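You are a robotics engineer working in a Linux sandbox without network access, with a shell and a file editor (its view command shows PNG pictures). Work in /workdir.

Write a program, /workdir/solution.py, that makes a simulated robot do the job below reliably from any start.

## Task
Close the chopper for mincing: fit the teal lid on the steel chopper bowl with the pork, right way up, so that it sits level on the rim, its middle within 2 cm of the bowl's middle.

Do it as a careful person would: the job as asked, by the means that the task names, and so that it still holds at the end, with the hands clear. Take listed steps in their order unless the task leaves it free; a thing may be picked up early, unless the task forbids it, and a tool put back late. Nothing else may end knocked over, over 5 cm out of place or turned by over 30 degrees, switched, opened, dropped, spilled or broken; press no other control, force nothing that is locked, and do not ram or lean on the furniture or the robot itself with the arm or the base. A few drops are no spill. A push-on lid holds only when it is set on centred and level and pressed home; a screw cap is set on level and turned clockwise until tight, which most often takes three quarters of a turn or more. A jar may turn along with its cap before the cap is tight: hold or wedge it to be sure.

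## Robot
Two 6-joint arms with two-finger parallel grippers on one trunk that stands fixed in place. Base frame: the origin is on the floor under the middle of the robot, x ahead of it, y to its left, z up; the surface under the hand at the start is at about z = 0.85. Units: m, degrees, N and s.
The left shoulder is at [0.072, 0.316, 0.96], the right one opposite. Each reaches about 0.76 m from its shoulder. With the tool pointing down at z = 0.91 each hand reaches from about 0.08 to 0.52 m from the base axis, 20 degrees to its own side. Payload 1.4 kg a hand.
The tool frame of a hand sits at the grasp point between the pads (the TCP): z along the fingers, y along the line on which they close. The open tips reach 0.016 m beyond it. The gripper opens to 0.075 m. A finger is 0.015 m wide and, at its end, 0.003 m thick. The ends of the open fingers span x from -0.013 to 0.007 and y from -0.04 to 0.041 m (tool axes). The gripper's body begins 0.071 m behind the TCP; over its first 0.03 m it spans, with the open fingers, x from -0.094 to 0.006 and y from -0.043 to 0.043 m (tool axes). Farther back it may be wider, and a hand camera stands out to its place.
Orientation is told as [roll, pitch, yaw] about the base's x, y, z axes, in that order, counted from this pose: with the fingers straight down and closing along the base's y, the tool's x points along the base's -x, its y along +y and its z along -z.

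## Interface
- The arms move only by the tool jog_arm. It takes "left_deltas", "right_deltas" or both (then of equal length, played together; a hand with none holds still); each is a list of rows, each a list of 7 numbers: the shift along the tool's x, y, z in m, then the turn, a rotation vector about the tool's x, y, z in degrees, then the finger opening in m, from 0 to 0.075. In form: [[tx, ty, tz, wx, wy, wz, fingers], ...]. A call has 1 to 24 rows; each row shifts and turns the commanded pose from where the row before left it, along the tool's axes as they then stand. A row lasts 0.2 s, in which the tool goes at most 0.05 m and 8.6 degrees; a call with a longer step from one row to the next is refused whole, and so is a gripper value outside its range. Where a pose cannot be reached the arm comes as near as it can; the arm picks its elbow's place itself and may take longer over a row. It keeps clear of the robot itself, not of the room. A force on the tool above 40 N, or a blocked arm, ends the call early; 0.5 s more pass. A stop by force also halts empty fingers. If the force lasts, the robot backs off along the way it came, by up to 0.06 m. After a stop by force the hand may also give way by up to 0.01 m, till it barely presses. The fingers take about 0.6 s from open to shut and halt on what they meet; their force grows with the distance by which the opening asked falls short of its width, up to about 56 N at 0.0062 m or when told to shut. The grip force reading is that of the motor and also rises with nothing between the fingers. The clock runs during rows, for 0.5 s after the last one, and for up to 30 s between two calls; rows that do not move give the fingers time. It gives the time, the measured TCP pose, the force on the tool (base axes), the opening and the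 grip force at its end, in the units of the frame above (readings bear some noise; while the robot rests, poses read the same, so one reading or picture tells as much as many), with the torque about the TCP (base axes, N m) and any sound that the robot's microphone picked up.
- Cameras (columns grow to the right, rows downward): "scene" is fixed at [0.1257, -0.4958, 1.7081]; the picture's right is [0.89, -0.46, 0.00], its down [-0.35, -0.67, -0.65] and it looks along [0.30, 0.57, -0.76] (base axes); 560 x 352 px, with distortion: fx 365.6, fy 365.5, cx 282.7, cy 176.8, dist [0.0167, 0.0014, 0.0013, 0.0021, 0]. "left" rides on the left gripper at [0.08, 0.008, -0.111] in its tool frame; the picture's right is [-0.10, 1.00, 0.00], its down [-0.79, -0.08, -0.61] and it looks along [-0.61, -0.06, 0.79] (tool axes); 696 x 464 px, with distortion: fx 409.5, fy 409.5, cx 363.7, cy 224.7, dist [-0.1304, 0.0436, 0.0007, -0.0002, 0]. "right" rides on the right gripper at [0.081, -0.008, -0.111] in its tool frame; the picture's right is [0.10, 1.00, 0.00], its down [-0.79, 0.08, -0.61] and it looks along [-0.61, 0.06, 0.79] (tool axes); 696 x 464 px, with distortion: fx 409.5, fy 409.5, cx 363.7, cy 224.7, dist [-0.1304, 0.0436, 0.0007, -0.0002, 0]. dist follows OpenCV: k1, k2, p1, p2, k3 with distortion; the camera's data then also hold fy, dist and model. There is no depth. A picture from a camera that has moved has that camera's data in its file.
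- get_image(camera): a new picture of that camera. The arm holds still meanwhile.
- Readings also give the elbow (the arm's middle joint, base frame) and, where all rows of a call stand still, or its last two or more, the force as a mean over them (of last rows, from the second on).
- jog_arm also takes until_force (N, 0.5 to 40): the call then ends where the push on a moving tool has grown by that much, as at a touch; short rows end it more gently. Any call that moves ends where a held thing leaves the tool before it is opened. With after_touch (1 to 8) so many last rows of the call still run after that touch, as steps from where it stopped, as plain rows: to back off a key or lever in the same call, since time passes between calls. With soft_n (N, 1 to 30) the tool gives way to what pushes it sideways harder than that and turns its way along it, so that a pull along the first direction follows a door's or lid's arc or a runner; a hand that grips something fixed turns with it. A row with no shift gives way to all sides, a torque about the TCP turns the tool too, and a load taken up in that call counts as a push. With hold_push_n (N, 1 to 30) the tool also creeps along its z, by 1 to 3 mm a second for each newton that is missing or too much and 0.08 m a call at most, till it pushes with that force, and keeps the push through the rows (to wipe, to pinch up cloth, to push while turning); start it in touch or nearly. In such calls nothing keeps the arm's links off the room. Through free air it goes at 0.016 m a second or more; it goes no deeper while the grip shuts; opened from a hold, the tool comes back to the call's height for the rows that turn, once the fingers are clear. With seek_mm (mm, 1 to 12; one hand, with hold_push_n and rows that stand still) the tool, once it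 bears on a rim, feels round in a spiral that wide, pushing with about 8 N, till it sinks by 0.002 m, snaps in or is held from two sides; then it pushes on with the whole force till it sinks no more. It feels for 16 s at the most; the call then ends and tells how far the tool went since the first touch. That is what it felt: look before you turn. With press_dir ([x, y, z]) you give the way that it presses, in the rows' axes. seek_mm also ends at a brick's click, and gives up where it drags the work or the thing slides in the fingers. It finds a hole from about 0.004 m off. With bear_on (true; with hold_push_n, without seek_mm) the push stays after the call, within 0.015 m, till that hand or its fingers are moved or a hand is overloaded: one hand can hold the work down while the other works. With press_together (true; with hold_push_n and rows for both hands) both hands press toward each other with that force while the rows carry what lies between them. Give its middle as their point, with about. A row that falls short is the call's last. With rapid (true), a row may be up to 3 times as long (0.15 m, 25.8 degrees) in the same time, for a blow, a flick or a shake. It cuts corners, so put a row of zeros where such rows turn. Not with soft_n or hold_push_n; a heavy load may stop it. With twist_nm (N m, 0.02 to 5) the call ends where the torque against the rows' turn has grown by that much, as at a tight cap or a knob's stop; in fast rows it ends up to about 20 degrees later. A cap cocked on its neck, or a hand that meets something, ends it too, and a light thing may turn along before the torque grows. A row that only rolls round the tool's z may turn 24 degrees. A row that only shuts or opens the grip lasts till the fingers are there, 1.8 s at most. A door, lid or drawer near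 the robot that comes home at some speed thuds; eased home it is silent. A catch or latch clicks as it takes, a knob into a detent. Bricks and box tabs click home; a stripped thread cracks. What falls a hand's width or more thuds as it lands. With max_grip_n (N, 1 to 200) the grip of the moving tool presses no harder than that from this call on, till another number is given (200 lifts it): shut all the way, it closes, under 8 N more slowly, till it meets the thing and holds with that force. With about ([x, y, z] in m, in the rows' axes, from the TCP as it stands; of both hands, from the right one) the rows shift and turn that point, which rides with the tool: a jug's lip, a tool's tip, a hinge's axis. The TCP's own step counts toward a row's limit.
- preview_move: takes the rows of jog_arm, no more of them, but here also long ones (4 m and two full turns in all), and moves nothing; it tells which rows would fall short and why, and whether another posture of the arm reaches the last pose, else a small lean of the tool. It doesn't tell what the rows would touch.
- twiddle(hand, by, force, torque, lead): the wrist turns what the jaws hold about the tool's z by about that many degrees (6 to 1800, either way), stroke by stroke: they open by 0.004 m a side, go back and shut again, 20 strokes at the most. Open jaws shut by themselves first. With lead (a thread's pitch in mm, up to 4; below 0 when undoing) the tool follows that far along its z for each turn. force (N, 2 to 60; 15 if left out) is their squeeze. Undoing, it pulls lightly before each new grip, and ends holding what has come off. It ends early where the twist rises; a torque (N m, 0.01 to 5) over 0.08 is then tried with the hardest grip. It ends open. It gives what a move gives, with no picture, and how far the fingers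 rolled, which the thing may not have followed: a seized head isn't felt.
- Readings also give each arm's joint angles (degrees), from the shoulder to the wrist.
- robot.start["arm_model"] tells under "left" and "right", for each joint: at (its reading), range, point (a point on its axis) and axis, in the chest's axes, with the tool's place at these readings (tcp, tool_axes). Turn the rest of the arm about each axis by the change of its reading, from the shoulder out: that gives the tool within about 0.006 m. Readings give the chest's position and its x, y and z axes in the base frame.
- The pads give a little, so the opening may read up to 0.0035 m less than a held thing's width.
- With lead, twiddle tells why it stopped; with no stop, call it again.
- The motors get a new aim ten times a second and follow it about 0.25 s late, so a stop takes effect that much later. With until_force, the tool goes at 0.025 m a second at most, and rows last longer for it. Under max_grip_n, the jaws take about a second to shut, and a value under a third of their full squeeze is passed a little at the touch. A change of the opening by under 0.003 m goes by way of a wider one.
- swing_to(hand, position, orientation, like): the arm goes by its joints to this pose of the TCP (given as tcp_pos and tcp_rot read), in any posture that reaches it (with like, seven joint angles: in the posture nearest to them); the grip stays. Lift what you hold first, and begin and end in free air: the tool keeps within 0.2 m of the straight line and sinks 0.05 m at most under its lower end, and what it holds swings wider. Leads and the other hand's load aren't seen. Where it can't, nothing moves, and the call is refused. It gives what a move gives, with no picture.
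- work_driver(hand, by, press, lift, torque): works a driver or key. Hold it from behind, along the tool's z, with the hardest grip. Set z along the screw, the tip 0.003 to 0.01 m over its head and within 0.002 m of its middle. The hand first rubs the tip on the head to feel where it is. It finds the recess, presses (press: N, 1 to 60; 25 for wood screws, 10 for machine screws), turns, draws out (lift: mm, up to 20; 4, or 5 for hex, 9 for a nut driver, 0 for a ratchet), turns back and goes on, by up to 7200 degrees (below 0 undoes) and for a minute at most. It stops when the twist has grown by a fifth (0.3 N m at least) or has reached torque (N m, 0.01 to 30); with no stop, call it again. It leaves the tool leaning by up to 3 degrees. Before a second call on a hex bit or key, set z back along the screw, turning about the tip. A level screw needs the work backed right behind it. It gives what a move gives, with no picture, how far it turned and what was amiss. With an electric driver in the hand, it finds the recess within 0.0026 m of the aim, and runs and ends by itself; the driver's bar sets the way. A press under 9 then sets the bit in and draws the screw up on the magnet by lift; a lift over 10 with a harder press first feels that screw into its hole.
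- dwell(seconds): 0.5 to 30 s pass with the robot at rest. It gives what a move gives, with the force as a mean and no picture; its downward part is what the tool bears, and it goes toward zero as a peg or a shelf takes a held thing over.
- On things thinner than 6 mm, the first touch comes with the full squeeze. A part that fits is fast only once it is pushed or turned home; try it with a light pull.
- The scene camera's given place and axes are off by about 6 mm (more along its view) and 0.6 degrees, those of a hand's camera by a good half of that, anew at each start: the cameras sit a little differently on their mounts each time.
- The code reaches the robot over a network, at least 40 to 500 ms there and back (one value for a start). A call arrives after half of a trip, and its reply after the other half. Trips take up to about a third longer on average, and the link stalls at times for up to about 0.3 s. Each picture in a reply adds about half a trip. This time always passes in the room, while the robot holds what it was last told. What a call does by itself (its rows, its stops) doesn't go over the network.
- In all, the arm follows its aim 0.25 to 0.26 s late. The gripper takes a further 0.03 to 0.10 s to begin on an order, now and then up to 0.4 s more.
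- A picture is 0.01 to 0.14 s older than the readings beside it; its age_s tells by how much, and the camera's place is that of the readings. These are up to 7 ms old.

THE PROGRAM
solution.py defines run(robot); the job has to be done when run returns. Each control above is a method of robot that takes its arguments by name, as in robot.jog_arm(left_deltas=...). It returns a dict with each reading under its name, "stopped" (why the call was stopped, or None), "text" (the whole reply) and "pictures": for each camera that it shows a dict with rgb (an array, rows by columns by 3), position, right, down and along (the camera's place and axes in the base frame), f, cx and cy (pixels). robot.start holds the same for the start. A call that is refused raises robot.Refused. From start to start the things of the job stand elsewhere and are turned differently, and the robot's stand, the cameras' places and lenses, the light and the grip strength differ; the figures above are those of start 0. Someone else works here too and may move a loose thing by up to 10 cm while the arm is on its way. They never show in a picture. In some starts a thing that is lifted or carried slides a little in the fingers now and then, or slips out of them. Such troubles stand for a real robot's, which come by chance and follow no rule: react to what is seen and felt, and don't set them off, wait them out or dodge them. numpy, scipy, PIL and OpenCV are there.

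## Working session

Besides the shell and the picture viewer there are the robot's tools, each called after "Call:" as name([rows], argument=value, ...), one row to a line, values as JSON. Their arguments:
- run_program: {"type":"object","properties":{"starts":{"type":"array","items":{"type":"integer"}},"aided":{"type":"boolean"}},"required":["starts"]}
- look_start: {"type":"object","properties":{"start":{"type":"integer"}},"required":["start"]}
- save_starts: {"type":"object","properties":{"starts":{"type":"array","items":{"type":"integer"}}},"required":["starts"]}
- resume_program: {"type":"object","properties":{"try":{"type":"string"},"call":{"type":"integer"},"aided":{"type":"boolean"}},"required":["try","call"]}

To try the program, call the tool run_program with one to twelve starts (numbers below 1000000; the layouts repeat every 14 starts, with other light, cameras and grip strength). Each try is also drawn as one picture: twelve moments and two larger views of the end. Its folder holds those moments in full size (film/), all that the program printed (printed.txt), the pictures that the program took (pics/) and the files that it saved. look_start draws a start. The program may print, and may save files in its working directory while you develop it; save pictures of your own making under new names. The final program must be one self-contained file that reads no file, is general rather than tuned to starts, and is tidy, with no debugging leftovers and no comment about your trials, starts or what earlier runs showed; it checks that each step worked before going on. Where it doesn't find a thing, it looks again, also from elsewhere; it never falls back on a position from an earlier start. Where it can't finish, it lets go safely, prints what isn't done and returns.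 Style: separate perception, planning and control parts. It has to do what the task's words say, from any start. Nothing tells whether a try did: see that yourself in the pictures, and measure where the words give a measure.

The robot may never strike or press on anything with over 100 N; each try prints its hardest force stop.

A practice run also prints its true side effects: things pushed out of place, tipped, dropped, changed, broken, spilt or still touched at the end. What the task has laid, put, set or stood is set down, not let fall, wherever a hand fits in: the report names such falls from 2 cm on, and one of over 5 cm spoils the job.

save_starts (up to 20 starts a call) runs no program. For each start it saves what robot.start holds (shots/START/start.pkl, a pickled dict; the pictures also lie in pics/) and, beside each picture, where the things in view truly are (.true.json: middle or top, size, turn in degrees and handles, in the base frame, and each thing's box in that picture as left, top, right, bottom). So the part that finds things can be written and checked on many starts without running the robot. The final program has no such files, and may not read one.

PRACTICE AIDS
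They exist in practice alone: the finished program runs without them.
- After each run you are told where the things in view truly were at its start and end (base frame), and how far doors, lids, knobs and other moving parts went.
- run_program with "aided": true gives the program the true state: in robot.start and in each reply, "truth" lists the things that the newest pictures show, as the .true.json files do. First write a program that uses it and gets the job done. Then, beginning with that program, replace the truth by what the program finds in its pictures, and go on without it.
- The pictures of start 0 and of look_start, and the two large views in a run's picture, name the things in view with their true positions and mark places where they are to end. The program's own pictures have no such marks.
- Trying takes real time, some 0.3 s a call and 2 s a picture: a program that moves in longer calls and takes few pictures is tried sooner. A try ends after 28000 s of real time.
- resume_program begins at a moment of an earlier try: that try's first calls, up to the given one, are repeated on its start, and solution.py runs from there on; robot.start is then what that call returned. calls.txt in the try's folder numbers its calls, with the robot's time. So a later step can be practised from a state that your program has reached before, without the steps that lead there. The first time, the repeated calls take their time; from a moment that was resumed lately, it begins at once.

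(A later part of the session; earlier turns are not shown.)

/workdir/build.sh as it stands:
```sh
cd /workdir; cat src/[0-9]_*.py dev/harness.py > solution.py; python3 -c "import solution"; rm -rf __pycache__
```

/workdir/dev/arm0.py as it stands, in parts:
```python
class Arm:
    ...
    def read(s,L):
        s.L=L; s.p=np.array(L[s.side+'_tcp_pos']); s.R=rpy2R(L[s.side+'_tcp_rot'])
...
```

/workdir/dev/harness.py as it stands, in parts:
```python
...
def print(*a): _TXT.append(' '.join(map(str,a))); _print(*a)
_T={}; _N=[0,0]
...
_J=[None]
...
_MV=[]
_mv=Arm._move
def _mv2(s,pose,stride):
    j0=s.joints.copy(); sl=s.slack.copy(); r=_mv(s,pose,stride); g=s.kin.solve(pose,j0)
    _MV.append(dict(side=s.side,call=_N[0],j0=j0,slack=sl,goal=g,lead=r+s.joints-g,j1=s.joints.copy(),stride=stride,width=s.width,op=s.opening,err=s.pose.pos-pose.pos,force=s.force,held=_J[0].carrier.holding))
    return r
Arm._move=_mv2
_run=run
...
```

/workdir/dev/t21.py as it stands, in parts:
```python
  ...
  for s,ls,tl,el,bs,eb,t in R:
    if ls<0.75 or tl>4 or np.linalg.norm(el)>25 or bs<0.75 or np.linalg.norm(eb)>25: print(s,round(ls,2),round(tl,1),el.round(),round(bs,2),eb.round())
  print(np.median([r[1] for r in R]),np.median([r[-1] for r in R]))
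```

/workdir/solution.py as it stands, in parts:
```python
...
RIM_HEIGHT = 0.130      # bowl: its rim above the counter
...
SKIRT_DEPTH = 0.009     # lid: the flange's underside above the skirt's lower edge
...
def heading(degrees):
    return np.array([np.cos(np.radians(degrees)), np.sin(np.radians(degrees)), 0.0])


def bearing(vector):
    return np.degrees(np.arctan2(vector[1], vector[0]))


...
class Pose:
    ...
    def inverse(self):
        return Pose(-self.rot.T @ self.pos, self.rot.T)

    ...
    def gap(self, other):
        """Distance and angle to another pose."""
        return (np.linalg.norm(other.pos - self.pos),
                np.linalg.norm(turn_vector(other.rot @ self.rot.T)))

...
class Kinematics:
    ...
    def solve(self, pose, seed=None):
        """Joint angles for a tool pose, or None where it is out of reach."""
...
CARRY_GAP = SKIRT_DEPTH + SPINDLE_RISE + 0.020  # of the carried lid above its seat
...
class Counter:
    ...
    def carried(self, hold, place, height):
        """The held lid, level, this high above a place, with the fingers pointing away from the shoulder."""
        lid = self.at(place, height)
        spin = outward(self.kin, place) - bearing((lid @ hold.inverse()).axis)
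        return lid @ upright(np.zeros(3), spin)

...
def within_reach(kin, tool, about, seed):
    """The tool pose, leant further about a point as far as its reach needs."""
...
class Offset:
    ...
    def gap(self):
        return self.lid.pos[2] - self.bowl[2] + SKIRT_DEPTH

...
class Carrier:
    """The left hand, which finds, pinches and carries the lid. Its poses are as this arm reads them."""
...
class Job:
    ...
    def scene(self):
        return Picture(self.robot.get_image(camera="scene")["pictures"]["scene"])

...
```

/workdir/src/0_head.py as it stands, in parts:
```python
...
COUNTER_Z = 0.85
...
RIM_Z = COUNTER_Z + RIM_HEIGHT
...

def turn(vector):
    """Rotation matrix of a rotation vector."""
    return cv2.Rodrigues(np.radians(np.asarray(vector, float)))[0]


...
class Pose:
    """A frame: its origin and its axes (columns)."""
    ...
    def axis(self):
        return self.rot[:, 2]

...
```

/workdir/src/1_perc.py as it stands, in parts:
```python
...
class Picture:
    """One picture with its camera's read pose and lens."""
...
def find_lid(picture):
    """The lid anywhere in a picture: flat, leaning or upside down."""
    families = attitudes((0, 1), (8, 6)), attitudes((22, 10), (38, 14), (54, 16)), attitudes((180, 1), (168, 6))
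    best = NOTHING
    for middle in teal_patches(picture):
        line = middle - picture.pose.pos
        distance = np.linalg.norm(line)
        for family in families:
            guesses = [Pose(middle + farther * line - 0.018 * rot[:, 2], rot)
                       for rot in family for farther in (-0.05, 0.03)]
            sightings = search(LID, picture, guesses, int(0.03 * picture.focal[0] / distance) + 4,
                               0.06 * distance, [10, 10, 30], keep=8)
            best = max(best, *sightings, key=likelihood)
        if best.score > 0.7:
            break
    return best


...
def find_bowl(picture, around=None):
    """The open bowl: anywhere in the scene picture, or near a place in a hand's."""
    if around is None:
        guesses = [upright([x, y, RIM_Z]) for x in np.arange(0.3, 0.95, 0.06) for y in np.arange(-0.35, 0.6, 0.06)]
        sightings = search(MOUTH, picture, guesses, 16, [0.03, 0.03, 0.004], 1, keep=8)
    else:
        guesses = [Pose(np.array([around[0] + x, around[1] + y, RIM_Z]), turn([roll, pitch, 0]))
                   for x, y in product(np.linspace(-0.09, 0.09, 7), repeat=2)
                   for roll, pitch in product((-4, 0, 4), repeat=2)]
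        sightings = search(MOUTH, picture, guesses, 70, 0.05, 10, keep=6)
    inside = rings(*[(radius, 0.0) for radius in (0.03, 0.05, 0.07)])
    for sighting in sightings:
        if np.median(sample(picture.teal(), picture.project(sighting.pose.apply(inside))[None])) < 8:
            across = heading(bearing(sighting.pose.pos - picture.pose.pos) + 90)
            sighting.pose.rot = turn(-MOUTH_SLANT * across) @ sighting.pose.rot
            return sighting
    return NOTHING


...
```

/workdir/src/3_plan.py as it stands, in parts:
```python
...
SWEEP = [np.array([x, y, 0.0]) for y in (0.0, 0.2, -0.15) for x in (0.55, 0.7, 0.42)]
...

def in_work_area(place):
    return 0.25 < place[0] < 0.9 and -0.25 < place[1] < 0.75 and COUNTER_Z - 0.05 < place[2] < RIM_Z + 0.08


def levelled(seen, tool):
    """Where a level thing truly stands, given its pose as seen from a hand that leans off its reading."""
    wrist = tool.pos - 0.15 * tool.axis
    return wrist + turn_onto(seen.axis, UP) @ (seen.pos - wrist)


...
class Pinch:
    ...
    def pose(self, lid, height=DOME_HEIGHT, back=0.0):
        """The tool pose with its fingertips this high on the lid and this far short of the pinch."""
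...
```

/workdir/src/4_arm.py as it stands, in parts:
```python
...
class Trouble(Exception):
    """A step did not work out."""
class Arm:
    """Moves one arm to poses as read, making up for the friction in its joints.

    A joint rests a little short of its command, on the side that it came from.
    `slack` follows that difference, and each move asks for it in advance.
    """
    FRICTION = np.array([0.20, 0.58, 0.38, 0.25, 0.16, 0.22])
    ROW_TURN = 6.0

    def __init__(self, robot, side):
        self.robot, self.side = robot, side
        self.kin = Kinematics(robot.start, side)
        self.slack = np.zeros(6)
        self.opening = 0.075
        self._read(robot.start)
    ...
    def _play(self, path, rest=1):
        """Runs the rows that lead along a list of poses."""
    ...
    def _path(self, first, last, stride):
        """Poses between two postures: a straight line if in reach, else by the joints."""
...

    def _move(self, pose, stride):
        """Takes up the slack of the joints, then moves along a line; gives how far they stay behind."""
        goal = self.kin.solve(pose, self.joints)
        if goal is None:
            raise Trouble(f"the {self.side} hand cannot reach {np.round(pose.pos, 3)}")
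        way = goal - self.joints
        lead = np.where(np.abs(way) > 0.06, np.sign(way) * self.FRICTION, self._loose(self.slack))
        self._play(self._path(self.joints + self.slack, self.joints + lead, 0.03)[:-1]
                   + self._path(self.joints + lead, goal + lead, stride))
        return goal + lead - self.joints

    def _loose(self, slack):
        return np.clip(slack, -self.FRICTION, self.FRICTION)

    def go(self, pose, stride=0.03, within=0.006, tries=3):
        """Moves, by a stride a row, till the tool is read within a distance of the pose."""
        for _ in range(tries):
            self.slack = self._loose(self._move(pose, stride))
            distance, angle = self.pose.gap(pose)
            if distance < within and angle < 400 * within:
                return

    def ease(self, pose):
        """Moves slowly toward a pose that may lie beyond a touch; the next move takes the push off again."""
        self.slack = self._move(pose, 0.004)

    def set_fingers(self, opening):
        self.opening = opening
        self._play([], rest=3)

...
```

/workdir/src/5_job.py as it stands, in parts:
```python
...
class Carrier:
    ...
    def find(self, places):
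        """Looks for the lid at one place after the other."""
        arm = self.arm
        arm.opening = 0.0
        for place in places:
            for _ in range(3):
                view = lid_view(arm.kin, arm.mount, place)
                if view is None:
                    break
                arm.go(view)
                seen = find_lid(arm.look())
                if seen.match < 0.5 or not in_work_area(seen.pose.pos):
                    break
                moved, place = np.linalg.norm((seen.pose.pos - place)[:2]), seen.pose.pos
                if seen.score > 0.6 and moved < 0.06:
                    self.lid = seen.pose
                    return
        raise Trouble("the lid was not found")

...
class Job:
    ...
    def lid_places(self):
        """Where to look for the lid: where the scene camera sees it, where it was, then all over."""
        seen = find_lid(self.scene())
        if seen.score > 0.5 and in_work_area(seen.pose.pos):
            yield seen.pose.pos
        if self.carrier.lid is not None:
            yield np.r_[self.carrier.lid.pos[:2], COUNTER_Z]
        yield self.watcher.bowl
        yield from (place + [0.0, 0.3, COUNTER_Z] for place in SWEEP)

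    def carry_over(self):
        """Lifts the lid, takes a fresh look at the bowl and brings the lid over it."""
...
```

View /workdir/v/m.png

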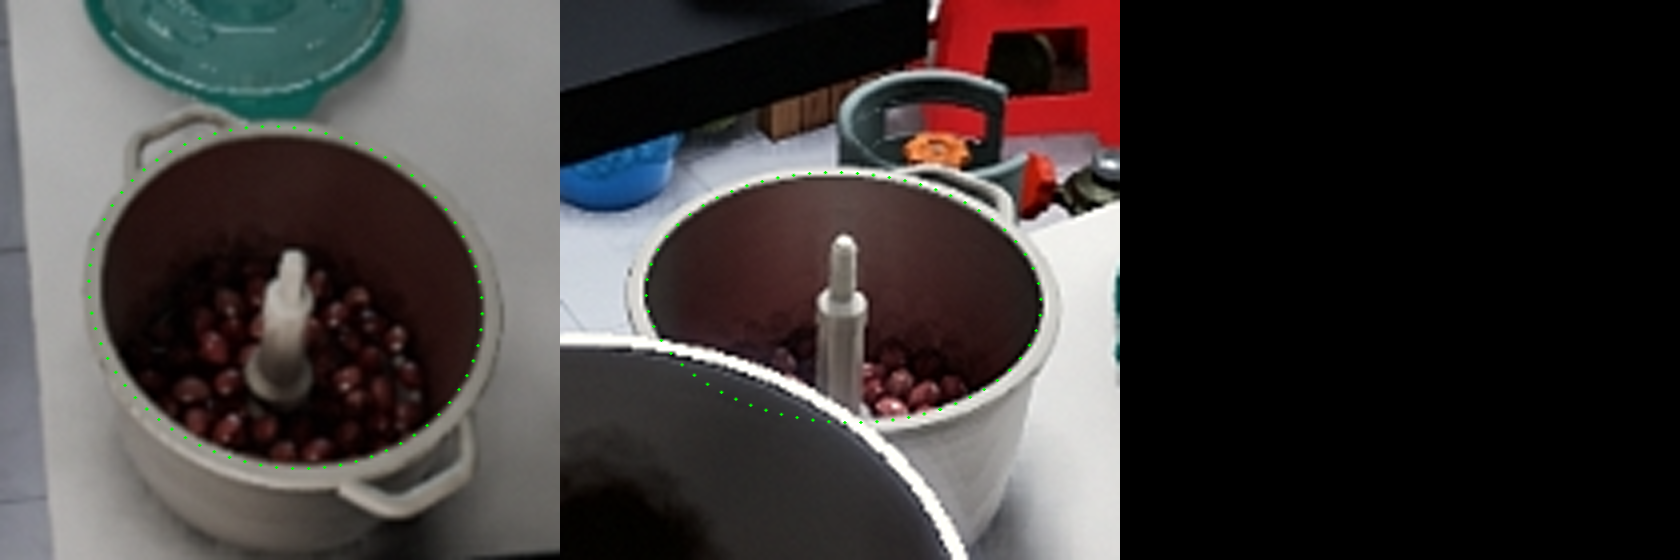

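```bash
cd /workdir; python3 - <<'E'
p='src/1_perc.py'; s=open(p).read()
s=s.replace("16, [0.03, 0.03, 0.004], 1, keep=8)","16, [0.03, 0.03, 0.02], 1, keep=8)")
s=s.replace("            best = max(best, *sightings, key=likelihood)\n","            best = max([best] + [seen for seen in sightings if in_work_area(seen.pose.pos)], key=likelihood)\n")
s=s.replace('"""The lid anywhere in a picture: flat, leaning or upside down."""','"""The lid anywhere on the counter: flat, leaning or upside down."""')
open(p,'w').write(s)
p='src/3_plan.py'; s=open(p).read()
old=s[s.index("def in_work_area"):s.index("def levelled")]
s=s.replace(old,""); open(p,'w').write(s)
p='src/0_head.py'; s=open(p).read()
s=s.replace("def turn(vector):",'''def in_work_area(place):
    return 0.25 < place[0] < 0.9 and -0.25 < place[1] < 0.75 and COUNTER_Z - 0.09 < place[2] < RIM_Z + 0.09


def turn(vector):''',1); open(p,'w').write(s)
p='src/5_job.py'; s=open(p).read()
s=s.replace("if seen.match < 0.5 or not in_work_area(seen.pose.pos):","if seen.match < 0.5:")
s=s.replace("if seen.score > 0.5 and in_work_area(seen.pose.pos):","if seen.score > 0.4:")
s=s.replace("""        yield self.watcher.bowl
        yield from (place + [0.0, 0.3, COUNTER_Z] for place in SWEEP)
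""","""        yield from (place + [0.0, 0.3, COUNTER_Z] for place in SWEEP)
        yield self.watcher.bowl
""")
open(p,'w').write(s)
E
sed -i 's/np.linalg.norm(el)>25 or bs<0.75 or np.linalg.norm(eb)>25/np.linalg.norm(el)>50 or bs<0.75 or np.linalg.norm(eb)>60/' dev/t21.py; python3 dev/t21.py
cat > dev/t24.py <<'E'
import os; os.environ['OMP_NUM_THREADS']=os.environ['OPENBLAS_NUM_THREADS']='1'
import sys; sys.path.insert(0,'/workdir/dev')
from lib import *
from multiprocessing import Pool
cv2.setNumThreads(1)
def one(d):
    out=[]; n=0
    for i,e in enumerate(pickle.load(open(d+'/log.pkl','rb'))[:45]):
        if 'tag' not in e or e['cam']=='scene': continue
        e['pic']['rgb']=cv2.imdecode(e['pic']['rgb'],1); pic=Picture(e['pic'])
        a=[Pose(*x) if isinstance(x,tuple) else x for x in e['args']]
        s=globals()[e['tag']](pic,*a); old=Pose(*e['fit'][:2]); dp=np.linalg.norm(s.pose.pos-old.pos)*1000; da=np.degrees(np.arccos(min(1,s.pose.axis@old.axis))); n+=1
        if dp>1.5 or da>1 or s.match<e['fit'][3]-0.1: out.append(f"{d[14:]} {i} {e['cam'][0]} {e['tag']} d{dp:.1f} a{da:.1f} m{e['fit'][3]:.2f}->{s.match:.2f} v{s.in_view:.2f} {s.pose.pos*1000//1} t{s.pose.tilt:.0f}")
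    return out,n
if __name__=='__main__':
  with Pool() as P: R=P.map(one,sorted(d for a in sys.argv[1:] for d in glob.glob('/workdir/runs/'+a)))
  for o,n in R:
    for l in o[:12]: print(l)
  print(sum(n for o,n in R))
E
time python3 dev/t24.py '01[12]_*'
```

```text
26 0.61 13.8 [ 29. 146. -58.] 1.0 [  9.  18. -16.]
33 0.74 6.5 [ 16.  57. -40.] 1.0 [-2.  6. -1.]
37 0.66 13.9 [  3.  77. -24.] 1.0 [-1. 22. -8.]
39 0.61 12.6 [10. 41. -7.] 1.0 [6. 3. 5.]
43 0.61 19.0 [ 36.  93. -12.] 1.0 [ 4. 18.  4.]
46 0.63 11.9 [-1. 14.  0.] 1.0 [-2.  7. -1.]
47 0.59 14.8 [ 10.  79. -11.] 1.0 [-4. 12.  2.]
57 0.63 16.4 [ 24.  83. -34.] 0.98 [ 5. 10. -5.]
69 0.74 0.6 [  4.   1. -20.] 0.98 [  7.   7. -23.]
70 0.69 14.4 [  1.  58. -24.] 0.96 [-6.  4. -7.]
1.0 1.1030532121658325
011_start12 6 l follow_lid d1.9 a0.4 m0.96->0.96 v0.48 [591. 383. 855.] t1
011_start13 8 l follow_lid d1.0 a1.2 m0.76->0.75 v0.47 [ 559.  341. 1041.] t4
011_start8 10 l follow_lid d0.9 a1.8 m0.73->0.68 v0.47 [ 545.  353. 1024.] t3
012_start14 10 l follow_lid d1.8 a0.1 m0.65->0.73 v0.47 [ 518.   27. 1023.] t2
012_start15 9 l find_lid d26.3 a179.2 m0.83->1.00 v1.00 [504. 326. 807.] t5
012_start20 4 l find_lid d1366.9 a12.3 m0.50->0.00 v0.00 [0. 0. 0.] t0
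012_start20 5 l find_lid d198.9 a51.0 m0.46->0.98 v1.00 [510. 340. 839.] t3
012_start20 6 l find_lid d1086.5 a17.0 m0.42->0.85 v0.44 [531. 358. 840.] t10
012_start20 7 l find_lid d275.0 a20.2 m0.44->0.95 v1.00 [508. 331. 834.] t3
012_start20 8 l find_lid d316.8 a10.9 m0.40->0.96 v0.66 [498. 339. 834.] t3
012_start20 9 l find_lid d349.0 a17.2 m0.13->0.92 v0.40 [607. 358. 769.] t23
012_start20 10 l find_lid d303.2 a12.5 m0.32->0.97 v1.00 [497. 332. 832.] t3
012_start20 11 l find_lid d334.1 a37.7 m0.52->0.95 v0.76 [519. 338. 846.] t2
012_start20 12 l find_lid d365.5 a13.4 m0.49->0.84 v0.48 [647. 367. 777.] t27
012_start20 13 l find_lid d389.3 a3.6 m0.22->0.97 v1.00 [519. 332. 845.] t2
012_start20 15 l find_lid d1412.5 a9.5 m0.54->0.00 v0.00 [0. 0. 0.] t0
012_start20 16 l find_lid d232.9 a23.8 m0.48->0.98 v1.00 [509. 339. 839.] t3
337
real	2m22.116s
user	2m58.101s
sys	0m7.996s
```

```bash
cd /workdir; cat > dev/t25.py <<'E'
import sys; sys.path.insert(0,'/workdir/dev')
from lib import *
F=Arm.FRICTION
rows=[]
for d in sorted(glob.glob('/workdir/runs/'+sys.argv[1])):
    M=[m for m in pickle.load(open(d+'/mv.pkl','rb')) if m['side']=='left']
    E=[]
    for p,m in zip(M,M[1:]):
        way=m['goal']-m['j0']
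        if m['stride']<=0.005 and np.abs(way).max()<6 and m['held']:
            E.append(np.linalg.norm(m['err'])*1000)
            if m['stride']==0.005:
              for j in range(6):
                if abs(way[j])>0.06:
                    pm=p['j1'][j]-p['j0'][j]
                    rows.append((j,np.sign(way[j]),np.sign(pm) if abs(pm)>0.05 else 0,abs(way[j]),(m['j1'][j]-m['goal'][j])*np.sign(way[j]),(m['lead'][j]-m['slack'][j])*np.sign(way[j]),len(E)))
    print(d[14:],np.round(E,1))
R=np.array(rows)
for j in range(6):
    o=f"j{j} "
    for nm,sel in (('same',R[:,1]==R[:,2]),('rev',R[:,1]==-R[:,2]),('still',R[:,2]==0)):
        r=R[(R[:,0]==j)&sel]
        if len(r)>3: o+=f"| {nm} n{len(r)} over {r[:,4].mean():.2f}±{r[:,4].std():.2f} takeup {r[:,5].mean():.2f} corr {np.corrcoef(r[:,4],r[:,5])[0,1]:.1f} "
    print(o)
E
python3 dev/t25.py '012*'; for s in 8 14 15 16 17 18 19; do echo $s $(grep -h " r follow_lid" runs/012_start${s}/dbg.txt | sed 's/.*off \(\[[^]]*\]\).*/\1/' | tr -s ' '); done
```

```text
012_start14 [3.5 3.1 4.4 2.3 2.  0.1 1.7 0.9 0.3 3. ]
012_start15 [1.4 1.3 1.4 3.9]
012_start16 [5.5 1.  1.6 0.3 1.  1.  3.1]
012_start17 [3.2 4.9 3.5 2.3 0.4 1.6 1.1 2.5 3.2]
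012_start18 [1.3 4.9 4.9 1.9 1.2 2.9 3.5]
012_start19 [1.1 2.7 1.4 6.5 5.5 5.4 1.4 1.1 2.8]
012_start20 []
012_start8 [5.1 2.7 3.8 2.7 3.2 1.3 4.6 1.5 1.9]
j0 | same n12 over 0.03±0.18 takeup 0.04 corr 0.9 | rev n16 over -0.01±0.13 takeup 0.23 corr 0.6 
j1 | same n21 over 0.10±0.33 takeup 0.04 corr 0.6 | rev n11 over -0.36±0.28 takeup 0.82 corr 0.4 | still n6 over -0.10±0.06 takeup 0.19 corr -0.1 
j2 | same n20 over 0.24±0.36 takeup 0.11 corr 0.1 | rev n17 over -0.45±0.41 takeup 0.42 corr 0.3 | still n4 over 0.19±0.44 takeup 0.57 corr -0.3 
j3 | same n21 over 0.09±0.39 takeup 0.07 corr 0.2 | rev n19 over -0.32±0.45 takeup 0.27 corr 0.5 
j4 | same n14 over 0.04±0.20 takeup 0.01 corr -0.4 | rev n14 over -0.06±0.21 takeup 0.13 corr 0.1 | still n9 over -0.10±0.12 takeup 0.07 corr 0.6 
j5 | same n12 over -0.06±0.14 takeup 0.00 corr -0.5 | rev n7 over -0.24±0.16 takeup 0.22 corr 0.7 | still n8 over -0.13±0.29 takeup 0.02 corr 0.1 
8 [ 5.2 -14.9 54. ] [ 0.7 -0.8 44.2] [ 0.2 1.6 25.4] [ 0.7 -0.9 13.6] [-0. -0.3 1.9] [ 0.1 -0.5 1.1]
14 [-12.5 -4.9 49.9] [ 0.4 0.4 36.9] [ 0. 0.5 23.9] [-0.9 0.4 14.4] [ 0.8 -0.1 4.1] [ 2.1 -0.5 0.7] [ 2.1 -0.4 -0. ]
15 [ 2.4 1.4 52.4] [ 0.8 -0.9 22.3] [-1. -1. 15.2] [-0.9 -1.8 4.9] [ 1.2 -1.9 1.9] [ 1.4 -1.5 0.3]
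16 [10.9 -0.2 50.2] [-1.1 0.3 42.2] [-0.1 -0.9 24. ] [ 0.4 -0.1 13.4] [0.6 0.3 3.2] [ 2.1 -0.8 0.2] [ 2.3 -0.5 -0.2]
17 [ 2.3 7.1 54.6] [-2.4 -2.7 37.8] [ 0.3 -1. 24.6] [ 1.1 -0.3 13. ] [ 0.5 -0. 5.9] [ 0.6 -0. 1.4] [ 0.6 -0.1 -0.8]
18 [-16. 10.8 54.7] [ 0.8 4.6 40.2] [ 0.1 -1.2 21.2] [-0.4 -1.1 15.7] [-1.1 -0.5 6.8] [-1. -0.6 1.5] [-0.9 -0.6 0.1]
19 [-19.4 6.5 58. ] [ 2.4 3.6 40.6] [ 1. -0.3 25. ] [ 0.9 -0.9 19.9] [-0.2 -1.4 15.7] [-0.7 -1.4 4.1] [ 0.8 -2. 0.3] [ 1.1 -1.8 -0.3]
```

```bash
cd /workdir; cat > dev/t26.py <<'E'
import sys; sys.path.insert(0,'/workdir/dev')
from lib import *
S=[]
for d in sorted(x for a in sys.argv[1:] for x in glob.glob('/workdir/runs/'+a)):
    M=[m for m in pickle.load(open(d+'/mv.pkl','rb')) if m['side']=='left']
    if not any(m['held'] for m in M): continue
    dc=np.array([m['goal']+m['lead']-m['j0']-m['slack'] for m in M]); dq=np.array([m['j1']-m['j0'] for m in M])
    use=np.array([m['stride']>=0.005 and np.abs(m['goal']-m['j0']).max()<6 for m in M]); S.append((dc,dq,use))
print(sum(u.sum() for *_,u in S))
def run(F,b,bigb,j):
    out=[]
    for dc,dq,use in S:
        s=0
        for c,q,u,big in zip(dc[:,j],dq[:,j],use,np.abs(dq).max(1)>6):
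            t=s+c
            if u: out.append(q-(t-np.clip(t,-F,F)))
            s=np.clip(t-q,-F,F)
            if abs(q)>0.08:
                k=bigb if big else b; s=(1-k)*s+k*np.sign(q)*F
    return np.sqrt(np.mean(np.square(out)))
for j in range(6):
    r=sorted((round(run(F,b,bb,j),3),round(F,2),b,bb) for F in np.arange(0.06,0.9,0.04) for b in (0,.25,.5,.75,1) for bb in (0,.5,1))
    print(j,'now',round(run(Arm.FRICTION[j],0,0,j),3),'bound',round(run(Arm.FRICTION[j],1,1,j),3),'best',*[tuple(map(float,x)) for x in r[:2]],'best b=1',[tuple(map(float,x)) for x in r if x[2]==1 and x[3]==1][0],'b=.5',[tuple(map(float,x)) for x in r if x[2]==.5 and x[3]==.5][0])
E
python3 dev/t26.py '012*'
```

```text
103
0 now 0.142 bound 0.147 best (0.114, 0.1, 1.0, 1.0) (0.116, 0.1, 0.75, 1.0) best b=1 (0.114, 0.1, 1.0, 1.0) b=.5 (0.121, 0.14, 0.5, 0.5)
1 now 0.358 bound 0.297 best (0.274, 0.78, 1.0, 0.5) (0.275, 0.82, 1.0, 0.5) best b=1 (0.275, 0.86, 1.0, 1.0) b=.5 (0.28, 0.82, 0.5, 0.5)
2 now 0.407 bound 0.386 best (0.343, 0.66, 0.5, 0.0) (0.345, 0.58, 0.75, 0.0) best b=1 (0.384, 0.42, 1.0, 1.0) b=.5 (0.354, 0.46, 0.5, 0.5)
3 now 0.534 bound 0.47 best (0.436, 0.54, 0.0, 0.5) (0.437, 0.5, 0.0, 0.5) best b=1 (0.462, 0.34, 1.0, 1.0) b=.5 (0.452, 0.46, 0.5, 0.5)
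4 now 0.191 bound 0.195 best (0.181, 0.18, 0.25, 0.5) (0.182, 0.18, 0.0, 0.5) best b=1 (0.188, 0.1, 1.0, 1.0) b=.5 (0.182, 0.18, 0.5, 0.5)
5 now 0.215 bound 0.196 best (0.189, 0.18, 1.0, 1.0) (0.19, 0.18, 0.75, 1.0) best b=1 (0.189, 0.18, 1.0, 1.0) b=.5 (0.194, 0.22, 0.5, 0.5)
```

```bash
cd /workdir; for d in runs/00[789]_* runs/01*; do [ -f $d/dbg.txt ] && echo $(basename $d) $(grep -E " [sl] (find|follow)_lid" $d/dbg.txt | head -5 | sed 's/.*TRUE (\(\[[^]]*\]\).*/\1/' | uniq) $(grep -c MOVED $d/dbg.txt); done; cat runs/012_start17/calls.txt | sed -n 26,34p | cut -c1-200
```

```text
008_start2 [0.528, 0.334, 0.871] 0
008_start4 [0.556, 0.349, 0.871] 0
008_start6 [0.509, 0.346, 0.871] 5
008_start7 [0.653, 0.384, 0.871] 0
009_start2 [0.528, 0.334, 0.871] [0.521, 0.331, 0.871] 0
009_start6 [0.509, 0.346, 0.871] [0.503, 0.35, 0.89] 0
010_start2 [0.528, 0.334, 0.871] [0.525, 0.332, 0.893] 0
010_start7 [0.653, 0.384, 0.871] [0.653, 0.385, 0.893] 0
011_start0 [0.564, 0.332, 0.871] 0
011_start1 [0.523, 0.331, 0.871] 0
011_start10 [0.579, 0.347, 0.871] 1
011_start11 [0.597, 0.286, 0.871] 3
011_start12 [0.596, 0.384, 0.871] 0
011_start13 [0.566, 0.342, 0.871] 3
011_start8 [0.558, 0.349, 0.871] 0
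011_start9 [0.608, 0.388, 0.871] 67
012_start14 [0.564, 0.332, 0.871] 0
012_start15 [0.523, 0.331, 0.871] 0
012_start16 [0.528, 0.334, 0.871] 0
012_start17 [0.532, 0.343, 0.871] 0
012_start18 [0.556, 0.349, 0.871] 0
012_start19 [0.625, 0.291, 0.871] 0
012_start20 [0.509, 0.346, 0.871] 0
012_start8 [0.558, 0.349, 0.871] 0
26 37.8 s jog_arm
27 37.9 s get_image
28 39.8 s jog_arm
29 41.6 s jog_arm
30 43.2 s jog_arm
31 44.2 s jog_arm
32 45.6 s jog_arm
33 47.7 s jog_arm
34 49.7 s jog_arm
```

```bash
cd /workdir; grep MOVED runs/011_start10/dbg.txt runs/011_start11/dbg.txt runs/011_start13/dbg.txt| cut -c1-160; grep MOVED runs/011_start9/dbg.txt | head -5 | cut -c1-160
```

```text
runs/011_start10/dbg.txt:   MOVED 11 cereal bowl [0.592, 0.365, 0.524] [0.592, 0.365, 0.499]
runs/011_start11/dbg.txt:   MOVED 12 cereal bowl [0.642, 0.315, 0.524] [0.642, 0.315, 0.499]
runs/011_start11/dbg.txt:   MOVED 13 cereal bowl [0.642, 0.315, 0.499] [0.642, 0.315, 0.524]
runs/011_start11/dbg.txt:   MOVED 13 cereal bowl [0.642, 0.315, 0.524] [0.642, 0.315, 0.499]
runs/011_start13/dbg.txt:   MOVED 11 cereal bowl [0.592, 0.365, 0.524] [0.592, 0.365, 0.499]
runs/011_start13/dbg.txt:   MOVED 12 cereal bowl [0.592, 0.365, 0.499] [0.592, 0.365, 0.524]
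runs/011_start13/dbg.txt:   MOVED 12 cereal bowl [0.592, 0.365, 0.524] [0.592, 0.365, 0.499]
   MOVED 45 cereal bowl [0.642, 0.415, 0.524] [0.642, 0.415, 0.499]
   MOVED 46 cereal bowl [0.642, 0.415, 0.499] [0.642, 0.415, 0.524]
   MOVED 46 cereal bowl [0.642, 0.415, 0.524] [0.642, 0.415, 0.499]
   MOVED 47 cereal bowl [0.642, 0.415, 0.499] [0.642, 0.415, 0.524]
   MOVED 47 cereal bowl [0.642, 0.415, 0.524] [0.642, 0.415, 0.499]
```

```bash
cd /workdir; python3 - <<'E'
p='src/4_arm.py'; s=open(p).read()
s=s.replace("FRICTION = np.array([0.20, 0.58, 0.38, 0.25, 0.16, 0.22])","FRICTION = np.array([0.14, 0.68, 0.42, 0.30, 0.14, 0.19])")
old=s[s.index("    def _move(self, pose, stride):"):s.index("    def set_fingers")]
new='''    def _move(self, pose, stride):
        """Takes up the slack of the joints, then moves along a line."""
        goal = self.kin.solve(pose, self.joints)
        if goal is None:
            raise Trouble(f"the {self.side} hand cannot reach {np.round(pose.pos, 3)}")
        lead = self._lag(goal - self.joints)
        self._play(self._path(self.joints + self.slack, self.joints + lead, 0.03)[:-1]
                   + self._path(self.joints + lead, goal + lead, stride))
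        self.slack = goal + lead - self.joints

    def _lag(self, way):
        """How far free joints rest short of their command after going this way."""
        return np.where(np.abs(way) > 0.07, np.sign(way), np.clip(self.slack / self.FRICTION, -1, 1)) * self.FRICTION

    def go(self, pose, stride=0.03, within=0.006, tries=3):
        """Moves, by a stride a row, till the tool is read within a distance of the pose."""
        for _ in range(tries):
            before = self.joints
            self._move(pose, stride)
            self.slack = self._lag(self.joints - before)
            distance, angle = self.pose.gap(pose)
            if distance < within and angle < 400 * within:
                return

    def ease(self, pose):
        """Moves slowly toward a pose that may lie beyond a touch; the next move takes the push off again."""
        self._move(pose, 0.004)

'''
s=s.replace(old,new); open(p,'w').write(s)
p='dev/harness.py'; s=open(p).read()
s=s.replace("r=_mv(s,pose,stride);","_mv(s,pose,stride); r=s.slack;").replace("    return r\nArm._move","Arm._move")
open(p,'w').write(s)
E
cat > dev/drop.py <<'E'

_DROPS=[3]; _rng=np.random.default_rng()
_carry=Carrier.carry
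def _carry2(s,place,*a,**k):
    if _DROPS[0] and place is _J[0].watcher.bowl:
        _DROPS[0]-=1; d=_rng.uniform(0.0,0.24); u=heading(bearing(s.lid.pos-place))
        _carry(s,place+(d+0.015)*u); s.arm.opening=0.012
        tool=s.counter.carried(s.hold,place+(d-0.015)*u,RIM_HEIGHT-SKIRT_DEPTH+CARRY_GAP)@s.hold.inverse()
        s.arm.go(within_reach(s.arm.kin,tool,place,s.arm.joints),0.02,tries=1); s.arm.set_fingers(0.0); s.lid=s.arm.pose@s.hold
        _J[0].scene(); t=_T['teal chopper lid']
        print(f"DROP at {d:.3f}: width {s.arm.width} lid {np.round(np.array(t['centre'])-_T['chopper bowl rim']['top'],3).tolist()} tilt {t['tilt']}")
        raise Trouble('dropped')
    return _carry(s,place,*a,**k)
Carrier.carry=_carry2
E
sh build.sh; cat dev/drop.py >> solution.py
```

```text
(no output)
```

Call:
run_program(starts=[20,7,11,0,5], aided=true)

```text
start 20: the program ran to its end; ended at 269 s after 205 calls; force stops 0; side effects: chopper lid was dropped, not set down; picture: runs/016_start20/film.png
truly, at the start (base frame, m): teal chopper lid middle [0.509, 0.346, 0.871], turned -90.0 degrees; chopper bowl rim top [0.481, 0.031, 0.98], turned -90.0 degrees; cooker more key middle [0.503, -0.303, 0.91], slid to -0.0 (shut 0.0, open 0.002); cooker power key middle [0.503, -0.336, 0.91], slid to -0.0 (shut 0.0, open 0.002); cooker less key middle [0.503, -0.272, 0.91], slid to -0.0 (shut 0.0, open 0.002); black induction cooker middle [0.657, -0.227, 0.88], turned -90.0 degrees; shallow steel pan middle [0.638, -0.498, 0.896], turned -90.0 degrees; domed steel lid middle [0.638, -0.498, 0.963], turned -90.0 degrees; steel stock pot middle [0.705, -0.226, 1.005], turned -90.0 degrees; white chopper spindle middle [0.481, 0.031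, 0.931], turned -90.0 degrees; steel chopper bowl middle [0.481, 0.031, 0.916], turned -66.0 degrees; orange gas valve middle [0.013, 0.438, 0.655], turned to 0.0 degrees (shut 0.0, open 180.0); yellow gas hose middle [0.59, 0.554, 0.827]; dark steel tray middle [0.655, -0.569, 0.858], turned -90.0 degrees; second left drawer unit drawer middle [0.632, -0.075, 0.579], slid to 0.0 (shut 0.0, open 0.495)
truly, at the end (base frame, m): teal chopper lid middle [0.481, 0.03, 0.992], turned -101.0 degrees; chopper bowl rim top [0.481, 0.031, 0.98], turned -90.0 degrees; cooker less key middle [0.503, -0.272, 0.91], slid to -0.0 (shut 0.0, open 0.002); cooker more key middle [0.503, -0.303, 0.91], slid to -0.0 (shut 0.0, open 0.002); steel chopper bowl middle [0.481, 0.031, 0.916], turned -66.0 degrees; cooker power key middle [0.503, -0.336, 0.91], slid to -0.0 (shut 0.0, open 0.002); white chopper spindle middle [0.48, 0.03, 0.931], turned -90.0 degrees; steel stock pot middle [0.705, -0.226, 1.005], turned -90.0 degrees; black induction cooker middle [0.657, -0.227, 0.88], turned -90.0 degrees; yellow gas hose middle [0.589, 0.556, 0.827]; domed steel lid middle [0.638, -0.498, 0.963], turned -90.0 degrees
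truly, parts that move: cooker more key slides from 0 (shut) to 2 (open) mm: -0 at the start, -0 to -0 on the way, -0 at the end; cooker power key slides from 0 (shut) to 2 (open) mm: -0 at the start, -0 to -0 on the way, -0 at the end; cooker less key slides from 0 (shut) to 2 (open) mm: -0 at the start, -0 to -0 on the way, -0 at the end; orange gas valve turns from 0 (shut) to 180 (open) degrees: 0 at the start, 0 to 0 on the way, 0 at the end; second left drawer unit drawer slides from 0 (shut) to 495 (open) mm: 0 at the start, 0 to 0 on the way, 0 at the end; pulse key slides from 0 (shut) to 3 (open) mm: -0 at the start, -0 to -0 on the way, -0 at the end; round middle key slides from 0 (shut) to 3 (open) mm: -0 at the start, -0 to -0 on the way, -0 at the end; crescent key slides from 0 (shut) to 3 (open) mm: -0 at the start, -0 to -0 on the way, -0 at the end
   !! 30 41.6 stopped in row 10 (left hand): the held thing left the tool; the commanded pose is now the measured one []
Trouble: stopped in row 10 (left hand): the held thing left the tool; the commanded pose is now the measured one.
   !! 60 82.7 None ['heard: thud']
DROP at 0.233: width 0.0 lid [0.016, 0.238, -0.109] tilt 0
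Trouble: dropped.
DROP at 0.008: width 0.0 lid [0.013, 0.013, 0.029] tilt 5
Trouble: dropped.
   !! 125 167.5 None ['heard: thud']
DROP at 0.228: width 0.0 lid [0.032, 0.233, -0.109] tilt 0
Trouble: dropped.
   !! 155 206.0 stopped in row 9 (left hand): the held thing left the tool; the commanded pose is now the measured one []
Trouble: stopped in row 9 (left hand): the held thing left the tool; the commanded pose is now the measured one.
The chopper is closed: the lid lies 1.3 mm off centre, 0.1 mm above its seat and tilted by 0.8 degrees.

start 7: the program ran to its end; ended at 254 s after 153 calls; force stops 0; side effects: none; picture: runs/016_start7/film.png
truly, at the start (base frame, m): teal chopper lid middle [0.653, 0.384, 0.871], turned -90.0 degrees; chopper bowl rim top [0.581, 0.081, 0.98], turned -90.0 degrees; orange gas valve middle [0.113, 0.488, 0.655], turned to 0.0 degrees (shut 0.0, open 180.0); shallow steel pan middle [0.738, -0.448, 0.896], turned -90.0 degrees; domed steel lid middle [0.738, -0.448, 0.963], turned -90.0 degrees; black induction cooker middle [0.757, -0.177, 0.88], turned -90.0 degrees; dark steel tray middle [0.755, -0.519, 0.858], turned -90.0 degrees; white chopper spindle middle [0.581, 0.081, 0.931], turned -90.0 degrees; steel chopper bowl middle [0.581, 0.081, 0.916], turned -66.0 degrees; dark red dishcloth middle [0.667, -0.632, 0.86], its own corners [[0.606, -0.567, 0.857], [0.605, -0.692, 0.857], [0.61, -0.695, 0.863], [0.609, -0.57, 0.863]], 52% lying open; steel stock pot middle [0.805, -0.176, 1.005], turned -90.0 degrees
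truly, at the end (base frame, m): teal chopper lid middle [0.581, 0.079, 0.992], turned -168.0 degrees; chopper bowl rim top [0.581, 0.08, 0.98], turned -90.0 degrees; steel chopper bowl middle [0.581, 0.08, 0.916], turned -66.0 degrees; white chopper spindle middle [0.58, 0.08, 0.931], turned -89.0 degrees; steel stock pot middle [0.805, -0.176, 1.005], turned -90.0 degrees; black induction cooker middle [0.757, -0.177, 0.88], turned -90.0 degrees; domed steel lid middle [0.738, -0.448, 0.963], turned -90.0 degrees
truly, parts that move: orange gas valve turns from 0 (shut) to 180 (open) degrees: 0 at the start, 0 to 0 on the way, 0 at the end; pulse key slides from 0 (shut) to 3 (open) mm: -0 at the start, -0 to -0 on the way, -0 at the end; round middle key slides from 0 (shut) to 3 (open) mm: -0 at the start, -0 to -0 on the way, -0 at the end; crescent key slides from 0 (shut) to 3 (open) mm: -0 at the start, -0 to -0 on the way, -0 at the end; cooker less key slides from 0 (shut) to 2 (open) mm: -0 at the start, -0 to -0 on the way, -0 at the end; cooker more key slides from 0 (shut) to 2 (open) mm: -0 at the start, -0 to -0 on the way, -0 at the end; top left drawer unit drawer slides from 0 (shut) to 495 (open) mm: 0 at the start, 0 to 0 on the way, 0 at the end
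DROP at 0.111: width 0.0 lid [0.023, 0.132, -0.025] tilt 51
Trouble: dropped.
DROP at 0.157: width 0.0001 lid [0.053, 0.207, -0.054] tilt 33
Trouble: dropped.
DROP at 0.209: width 0.0002 lid [0.061, 0.249, -0.109] tilt 0
Trouble: dropped.
The chopper is closed: the lid lies 2.1 mm off centre, -0.4 mm above its seat and tilted by 1.0 degrees.

start 11: the program ran to its end; ended at 213 s after 164 calls; force stops 0; side effects: none; picture: runs/016_start11/film.png
truly, at the start (base frame, m): teal chopper lid middle [0.597, 0.286, 0.871], turned -90.0 degrees; chopper bowl rim top [0.581, -0.019, 0.98], turned -90.0 degrees; cooker less key middle [0.603, -0.322, 0.91], slid to -0.0 (shut 0.0, open 0.002); cooker more key middle [0.603, -0.353, 0.91], slid to -0.0 (shut 0.0, open 0.002); cooker power key middle [0.603, -0.386, 0.91], slid to -0.0 (shut 0.0, open 0.002); white chopper spindle middle [0.581, -0.019, 0.931], turned -90.0 degrees; steel chopper bowl middle [0.581, -0.019, 0.916], turned -66.0 degrees; orange gas valve middle [0.113, 0.388, 0.655], turned to 0.0 degrees (shut 0.0, open 180.0); black induction cooker middle [0.757, -0.277, 0.88], turned -90.0 degrees; top left drawer unit drawer middle [0.732, -0.125, 0.721], slid to 0.0 (shut 0.0, open 0.495); steel stock pot middle [0.805, -0.276, 1.005], turned -90.0 degrees; shallow steel pan middle [0.738, -0.548, 0.896], turned -90.0 degrees; yellow gas hose middle [0.69, 0.504, 0.827]
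truly, at the end (base frame, m): teal chopper lid middle [0.581, -0.018, 0.992], turned 56.0 degrees; chopper bowl rim top [0.581, -0.019, 0.98], turned -90.0 degrees; steel chopper bowl middle [0.581, -0.019, 0.916], turned -66.0 degrees; white chopper spindle middle [0.58, -0.02, 0.931], turned -89.0 degrees; cooker less key middle [0.603, -0.322, 0.91], slid to -0.0 (shut 0.0, open 0.002); cooker more key middle [0.603, -0.353, 0.91], slid to -0.0 (shut 0.0, open 0.002); cooker power key middle [0.603, -0.386, 0.91], slid to -0.0 (shut 0.0, open 0.002); steel stock pot middle [0.805, -0.276, 1.005], turned -90.0 degrees; black induction cooker middle [0.757, -0.277, 0.88], turned -90.0 degrees
truly, parts that move: cooker less key slides from 0 (shut) to 2 (open) mm: -0 at the start, -0 to -0 on the way, -0 at the end; cooker more key slides from 0 (shut) to 2 (open) mm: -0 at the start, -0 to -0 on the way, -0 at the end; cooker power key slides from 0 (shut) to 2 (open) mm: -0 at the start, -0 to -0 on the way, -0 at the end; orange gas valve turns from 0 (shut) to 180 (open) degrees: 0 at the start, 0 to 0 on the way, 0 at the end; top left drawer unit drawer slides from 0 (shut) to 495 (open) mm: 0 at the start, 0 to 0 on the way, 0 at the end; pulse key slides from 0 (shut) to 3 (open) mm: -0 at the start, -0 to -0 on the way, -0 at the end; round middle key slides from 0 (shut) to 3 (open) mm: -0 at the start, -0 to -0 on the way, -0 at the end; crescent key slides from 0 (shut) to 3 (open) mm: -0 at the start, -0 to -0 on the way, -0 at the end
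DROP at 0.108: width 0.0002 lid [0.019, 0.157, -0.033] tilt 46
Trouble: dropped.
DROP at 0.172: width 0.0 lid [0.102, 0.221, -0.101] tilt 5
Trouble: dropped.
DROP at 0.150: width 0.0 lid [-0.009, 0.173, -0.037] tilt 43
Trouble: dropped.
The chopper is closed: the lid lies 0.6 mm off centre, 0.7 mm above its seat and tilted by 0.4 degrees.

start 0: the program ran to its end; ended at 400 s after 272 calls; force stops 0; side effects: none; picture: runs/016_start0/film.png
truly, at the start (base frame, m): teal chopper lid middle [0.564, 0.332, 0.871], turned -90.0 degrees; chopper bowl rim top [0.531, 0.031, 0.98], turned -90.0 degrees; cooker more key middle [0.553, -0.303, 0.91], slid to -0.0 (shut 0.0, open 0.002); cooker power key middle [0.553, -0.336, 0.91], slid to -0.0 (shut 0.0, open 0.002); black induction cooker middle [0.707, -0.227, 0.88], turned -90.0 degrees; shallow steel pan middle [0.688, -0.498, 0.896], turned -90.0 degrees; domed steel lid middle [0.688, -0.498, 0.963], turned -90.0 degrees; white chopper spindle middle [0.531, 0.031, 0.931], turned -90.0 degrees; steel chopper bowl middle [0.531, 0.031, 0.916], turned -66.0 degrees; steel stock pot middle [0.755, -0.226, 1.005], turned -90.0 degrees; yellow gas hose middle [0.64, 0.554, 0.827]; top left drawer unit drawer middle [0.682, -0.075, 0.721], slid to 0.0 (shut 0.0, open 0.495); dark steel tray middle [0.705, -0.569, 0.858], turned -90.0 degrees
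truly, at the end (base frame, m): teal chopper lid middle [0.532, 0.029, 0.992], turned 152.0 degrees; chopper bowl rim top [0.531, 0.031, 0.98], turned -90.0 degrees; cooker less key middle [0.553, -0.272, 0.91], slid to -0.0 (shut 0.0, open 0.002); cooker more key middle [0.553, -0.303, 0.91], slid to -0.0 (shut 0.0, open 0.002); steel chopper bowl middle [0.531, 0.031, 0.916], turned -66.0 degrees; white chopper spindle middle [0.53, 0.03, 0.931], turned -89.0 degrees; cooker power key middle [0.553, -0.336, 0.91], slid to -0.0 (shut 0.0, open 0.002); steel stock pot middle [0.755, -0.226, 1.005], turned -90.0 degrees; black induction cooker middle [0.707, -0.227, 0.88], turned -90.0 degrees
truly, parts that move: cooker more key slides from 0 (shut) to 2 (open) mm: -0 at the start, -0 to -0 on the way, -0 at the end; cooker power key slides from 0 (shut) to 2 (open) mm: -0 at the start, -0 to -0 on the way, -0 at the end; top left drawer unit drawer slides from 0 (shut) to 495 (open) mm: 0 at the start, 0 to 0 on the way, 0 at the end; cooker less key slides from 0 (shut) to 2 (open) mm: -0 at the start, -0 to -0 on the way, -0 at the end; pulse key slides from 0 (shut) to 3 (open) mm: -0 at the start, -0 to -0 on the way, -0 at the end; round middle key slides from 0 (shut) to 3 (open) mm: -0 at the start, -0 to -0 on the way, -0 at the end; crescent key slides from 0 (shut) to 3 (open) mm: -0 at the start, -0 to -0 on the way, -0 at the end
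   !! 33 48.0 stopped in row 8 (left hand): the held thing left the tool; the commanded pose is now the measured one []
Trouble: stopped in row 8 (left hand): the held thing left the tool; the commanded pose is now the measured one.
DROP at 0.130: width 0.0 lid [-0.029, 0.154, -0.038] tilt 52
Trouble: dropped.
   !! 93 134.0 stopped in row 9 (left hand): the held thing left the tool; the commanded pose is now the measured one []
Trouble: stopped in row 9 (left hand): the held thing left the tool; the commanded pose is now the measured one.
DROP at 0.065: width 0.0001 lid [0.033, 0.124, -0.031] tilt 60
Trouble: dropped.
Trouble: the lid is not where it was.
Trouble: the lid is not where it was.
DROP at 0.079: width 0.0 lid [0.022, 0.127, -0.031] tilt 60
Trouble: dropped.
The chopper is closed: the lid lies 2.0 mm off centre, 0.7 mm above its seat and tilted by 0.4 degrees.

start 5: the program ran to its end; ended at 359 s after 282 calls; force stops 0; side effects: chopper lid on the floor; chopper lid was dropped, not set down; picture: runs/016_start5/film.png
truly, at the start (base frame, m): teal chopper lid middle [0.625, 0.291, 0.871], turned -90.0 degrees; chopper bowl rim top [0.581, -0.019, 0.98], turned -90.0 degrees; cooker less key middle [0.603, -0.322, 0.91], slid to -0.0 (shut 0.0, open 0.002); white chopper spindle middle [0.581, -0.019, 0.931], turned -90.0 degrees; steel chopper bowl middle [0.581, -0.019, 0.916], turned -66.0 degrees; yellow gas hose middle [0.69, 0.504, 0.827]; black induction cooker middle [0.757, -0.277, 0.88], turned -90.0 degrees; orange gas valve middle [0.113, 0.388, 0.655], turned to 0.0 degrees (shut 0.0, open 180.0); top left drawer unit drawer middle [0.732, -0.125, 0.721], slid to 0.0 (shut 0.0, open 0.495); steel stock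 pot middle [0.805, -0.276, 1.005], turned -90.0 degrees; shallow steel pan middle [0.738, -0.548, 0.896], turned -90.0 degrees; cereal bowl middle [0.642, 0.315, 0.524], turned -98.0 degrees
truly, at the end (base frame, m): chopper bowl rim top [0.581, -0.019, 0.98], turned -90.0 degrees; cooker less key middle [0.603, -0.322, 0.91], slid to -0.0 (shut 0.0, open 0.002); steel chopper bowl middle [0.581, -0.019, 0.916], turned -66.0 degrees; white chopper spindle middle [0.58, -0.02, 0.931], turned -89.0 degrees; cooker more key middle [0.603, -0.353, 0.91], slid to -0.0 (shut 0.0, open 0.002); cooker power key middle [0.603, -0.386, 0.91], slid to -0.0 (shut 0.0, open 0.002); steel stock pot middle [0.805, -0.276, 1.005], turned -90.0 degrees; black induction cooker middle [0.757, -0.277, 0.88], turned -90.0 degrees
truly, parts that move: cooker less key slides from 0 (shut) to 2 (open) mm: -0 at the start, -0 to -0 on the way, -0 at the end; orange gas valve turns from 0 (shut) to 180 (open) degrees: 0 at the start, 0 to 0 on the way, 0 at the end; top left drawer unit drawer slides from 0 (shut) to 495 (open) mm: 0 at the start, 0 to 0 on the way, 0 at the end; cooker more key slides from 0 (shut) to 2 (open) mm: -0 at the start, -0 to -0 on the way, -0 at the end; pulse key slides from 0 (shut) to 3 (open) mm: -0 at the start, -0 to -0 on the way, -0 at the end; round middle key slides from 0 (shut) to 3 (open) mm: -0 at the start, -0 to -0 on the way, -0 at the end; crescent key slides from 0 (shut) to 3 (open) mm: -0 at the start, -0 to -0 on the way, -0 at the end; cooker power key slides from 0 (shut) to 2 (open) mm: -0 at the start, -0 to -0 on the way, -0 at the end
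DROP at 0.110: width 0.0 lid [-0.025, 0.159, -0.04] tilt 48
Trouble: dropped.
   !! 77 107.2 None ['heard: thud']
DROP at 0.100: width 0.0001 lid [-0.231, 0.045, -0.959] tilt 180
Trouble: dropped.
Trouble: the lid was not found.
Trouble: the lid was not found.
Trouble: the lid was not found.
Trouble: the lid was not found.
Trouble: the lid was not found.
Trouble: the lid was not found.
Trouble: the lid was not found.
Trouble: the lid was not found.
Not done: the lid does not sit on the bowl.
```

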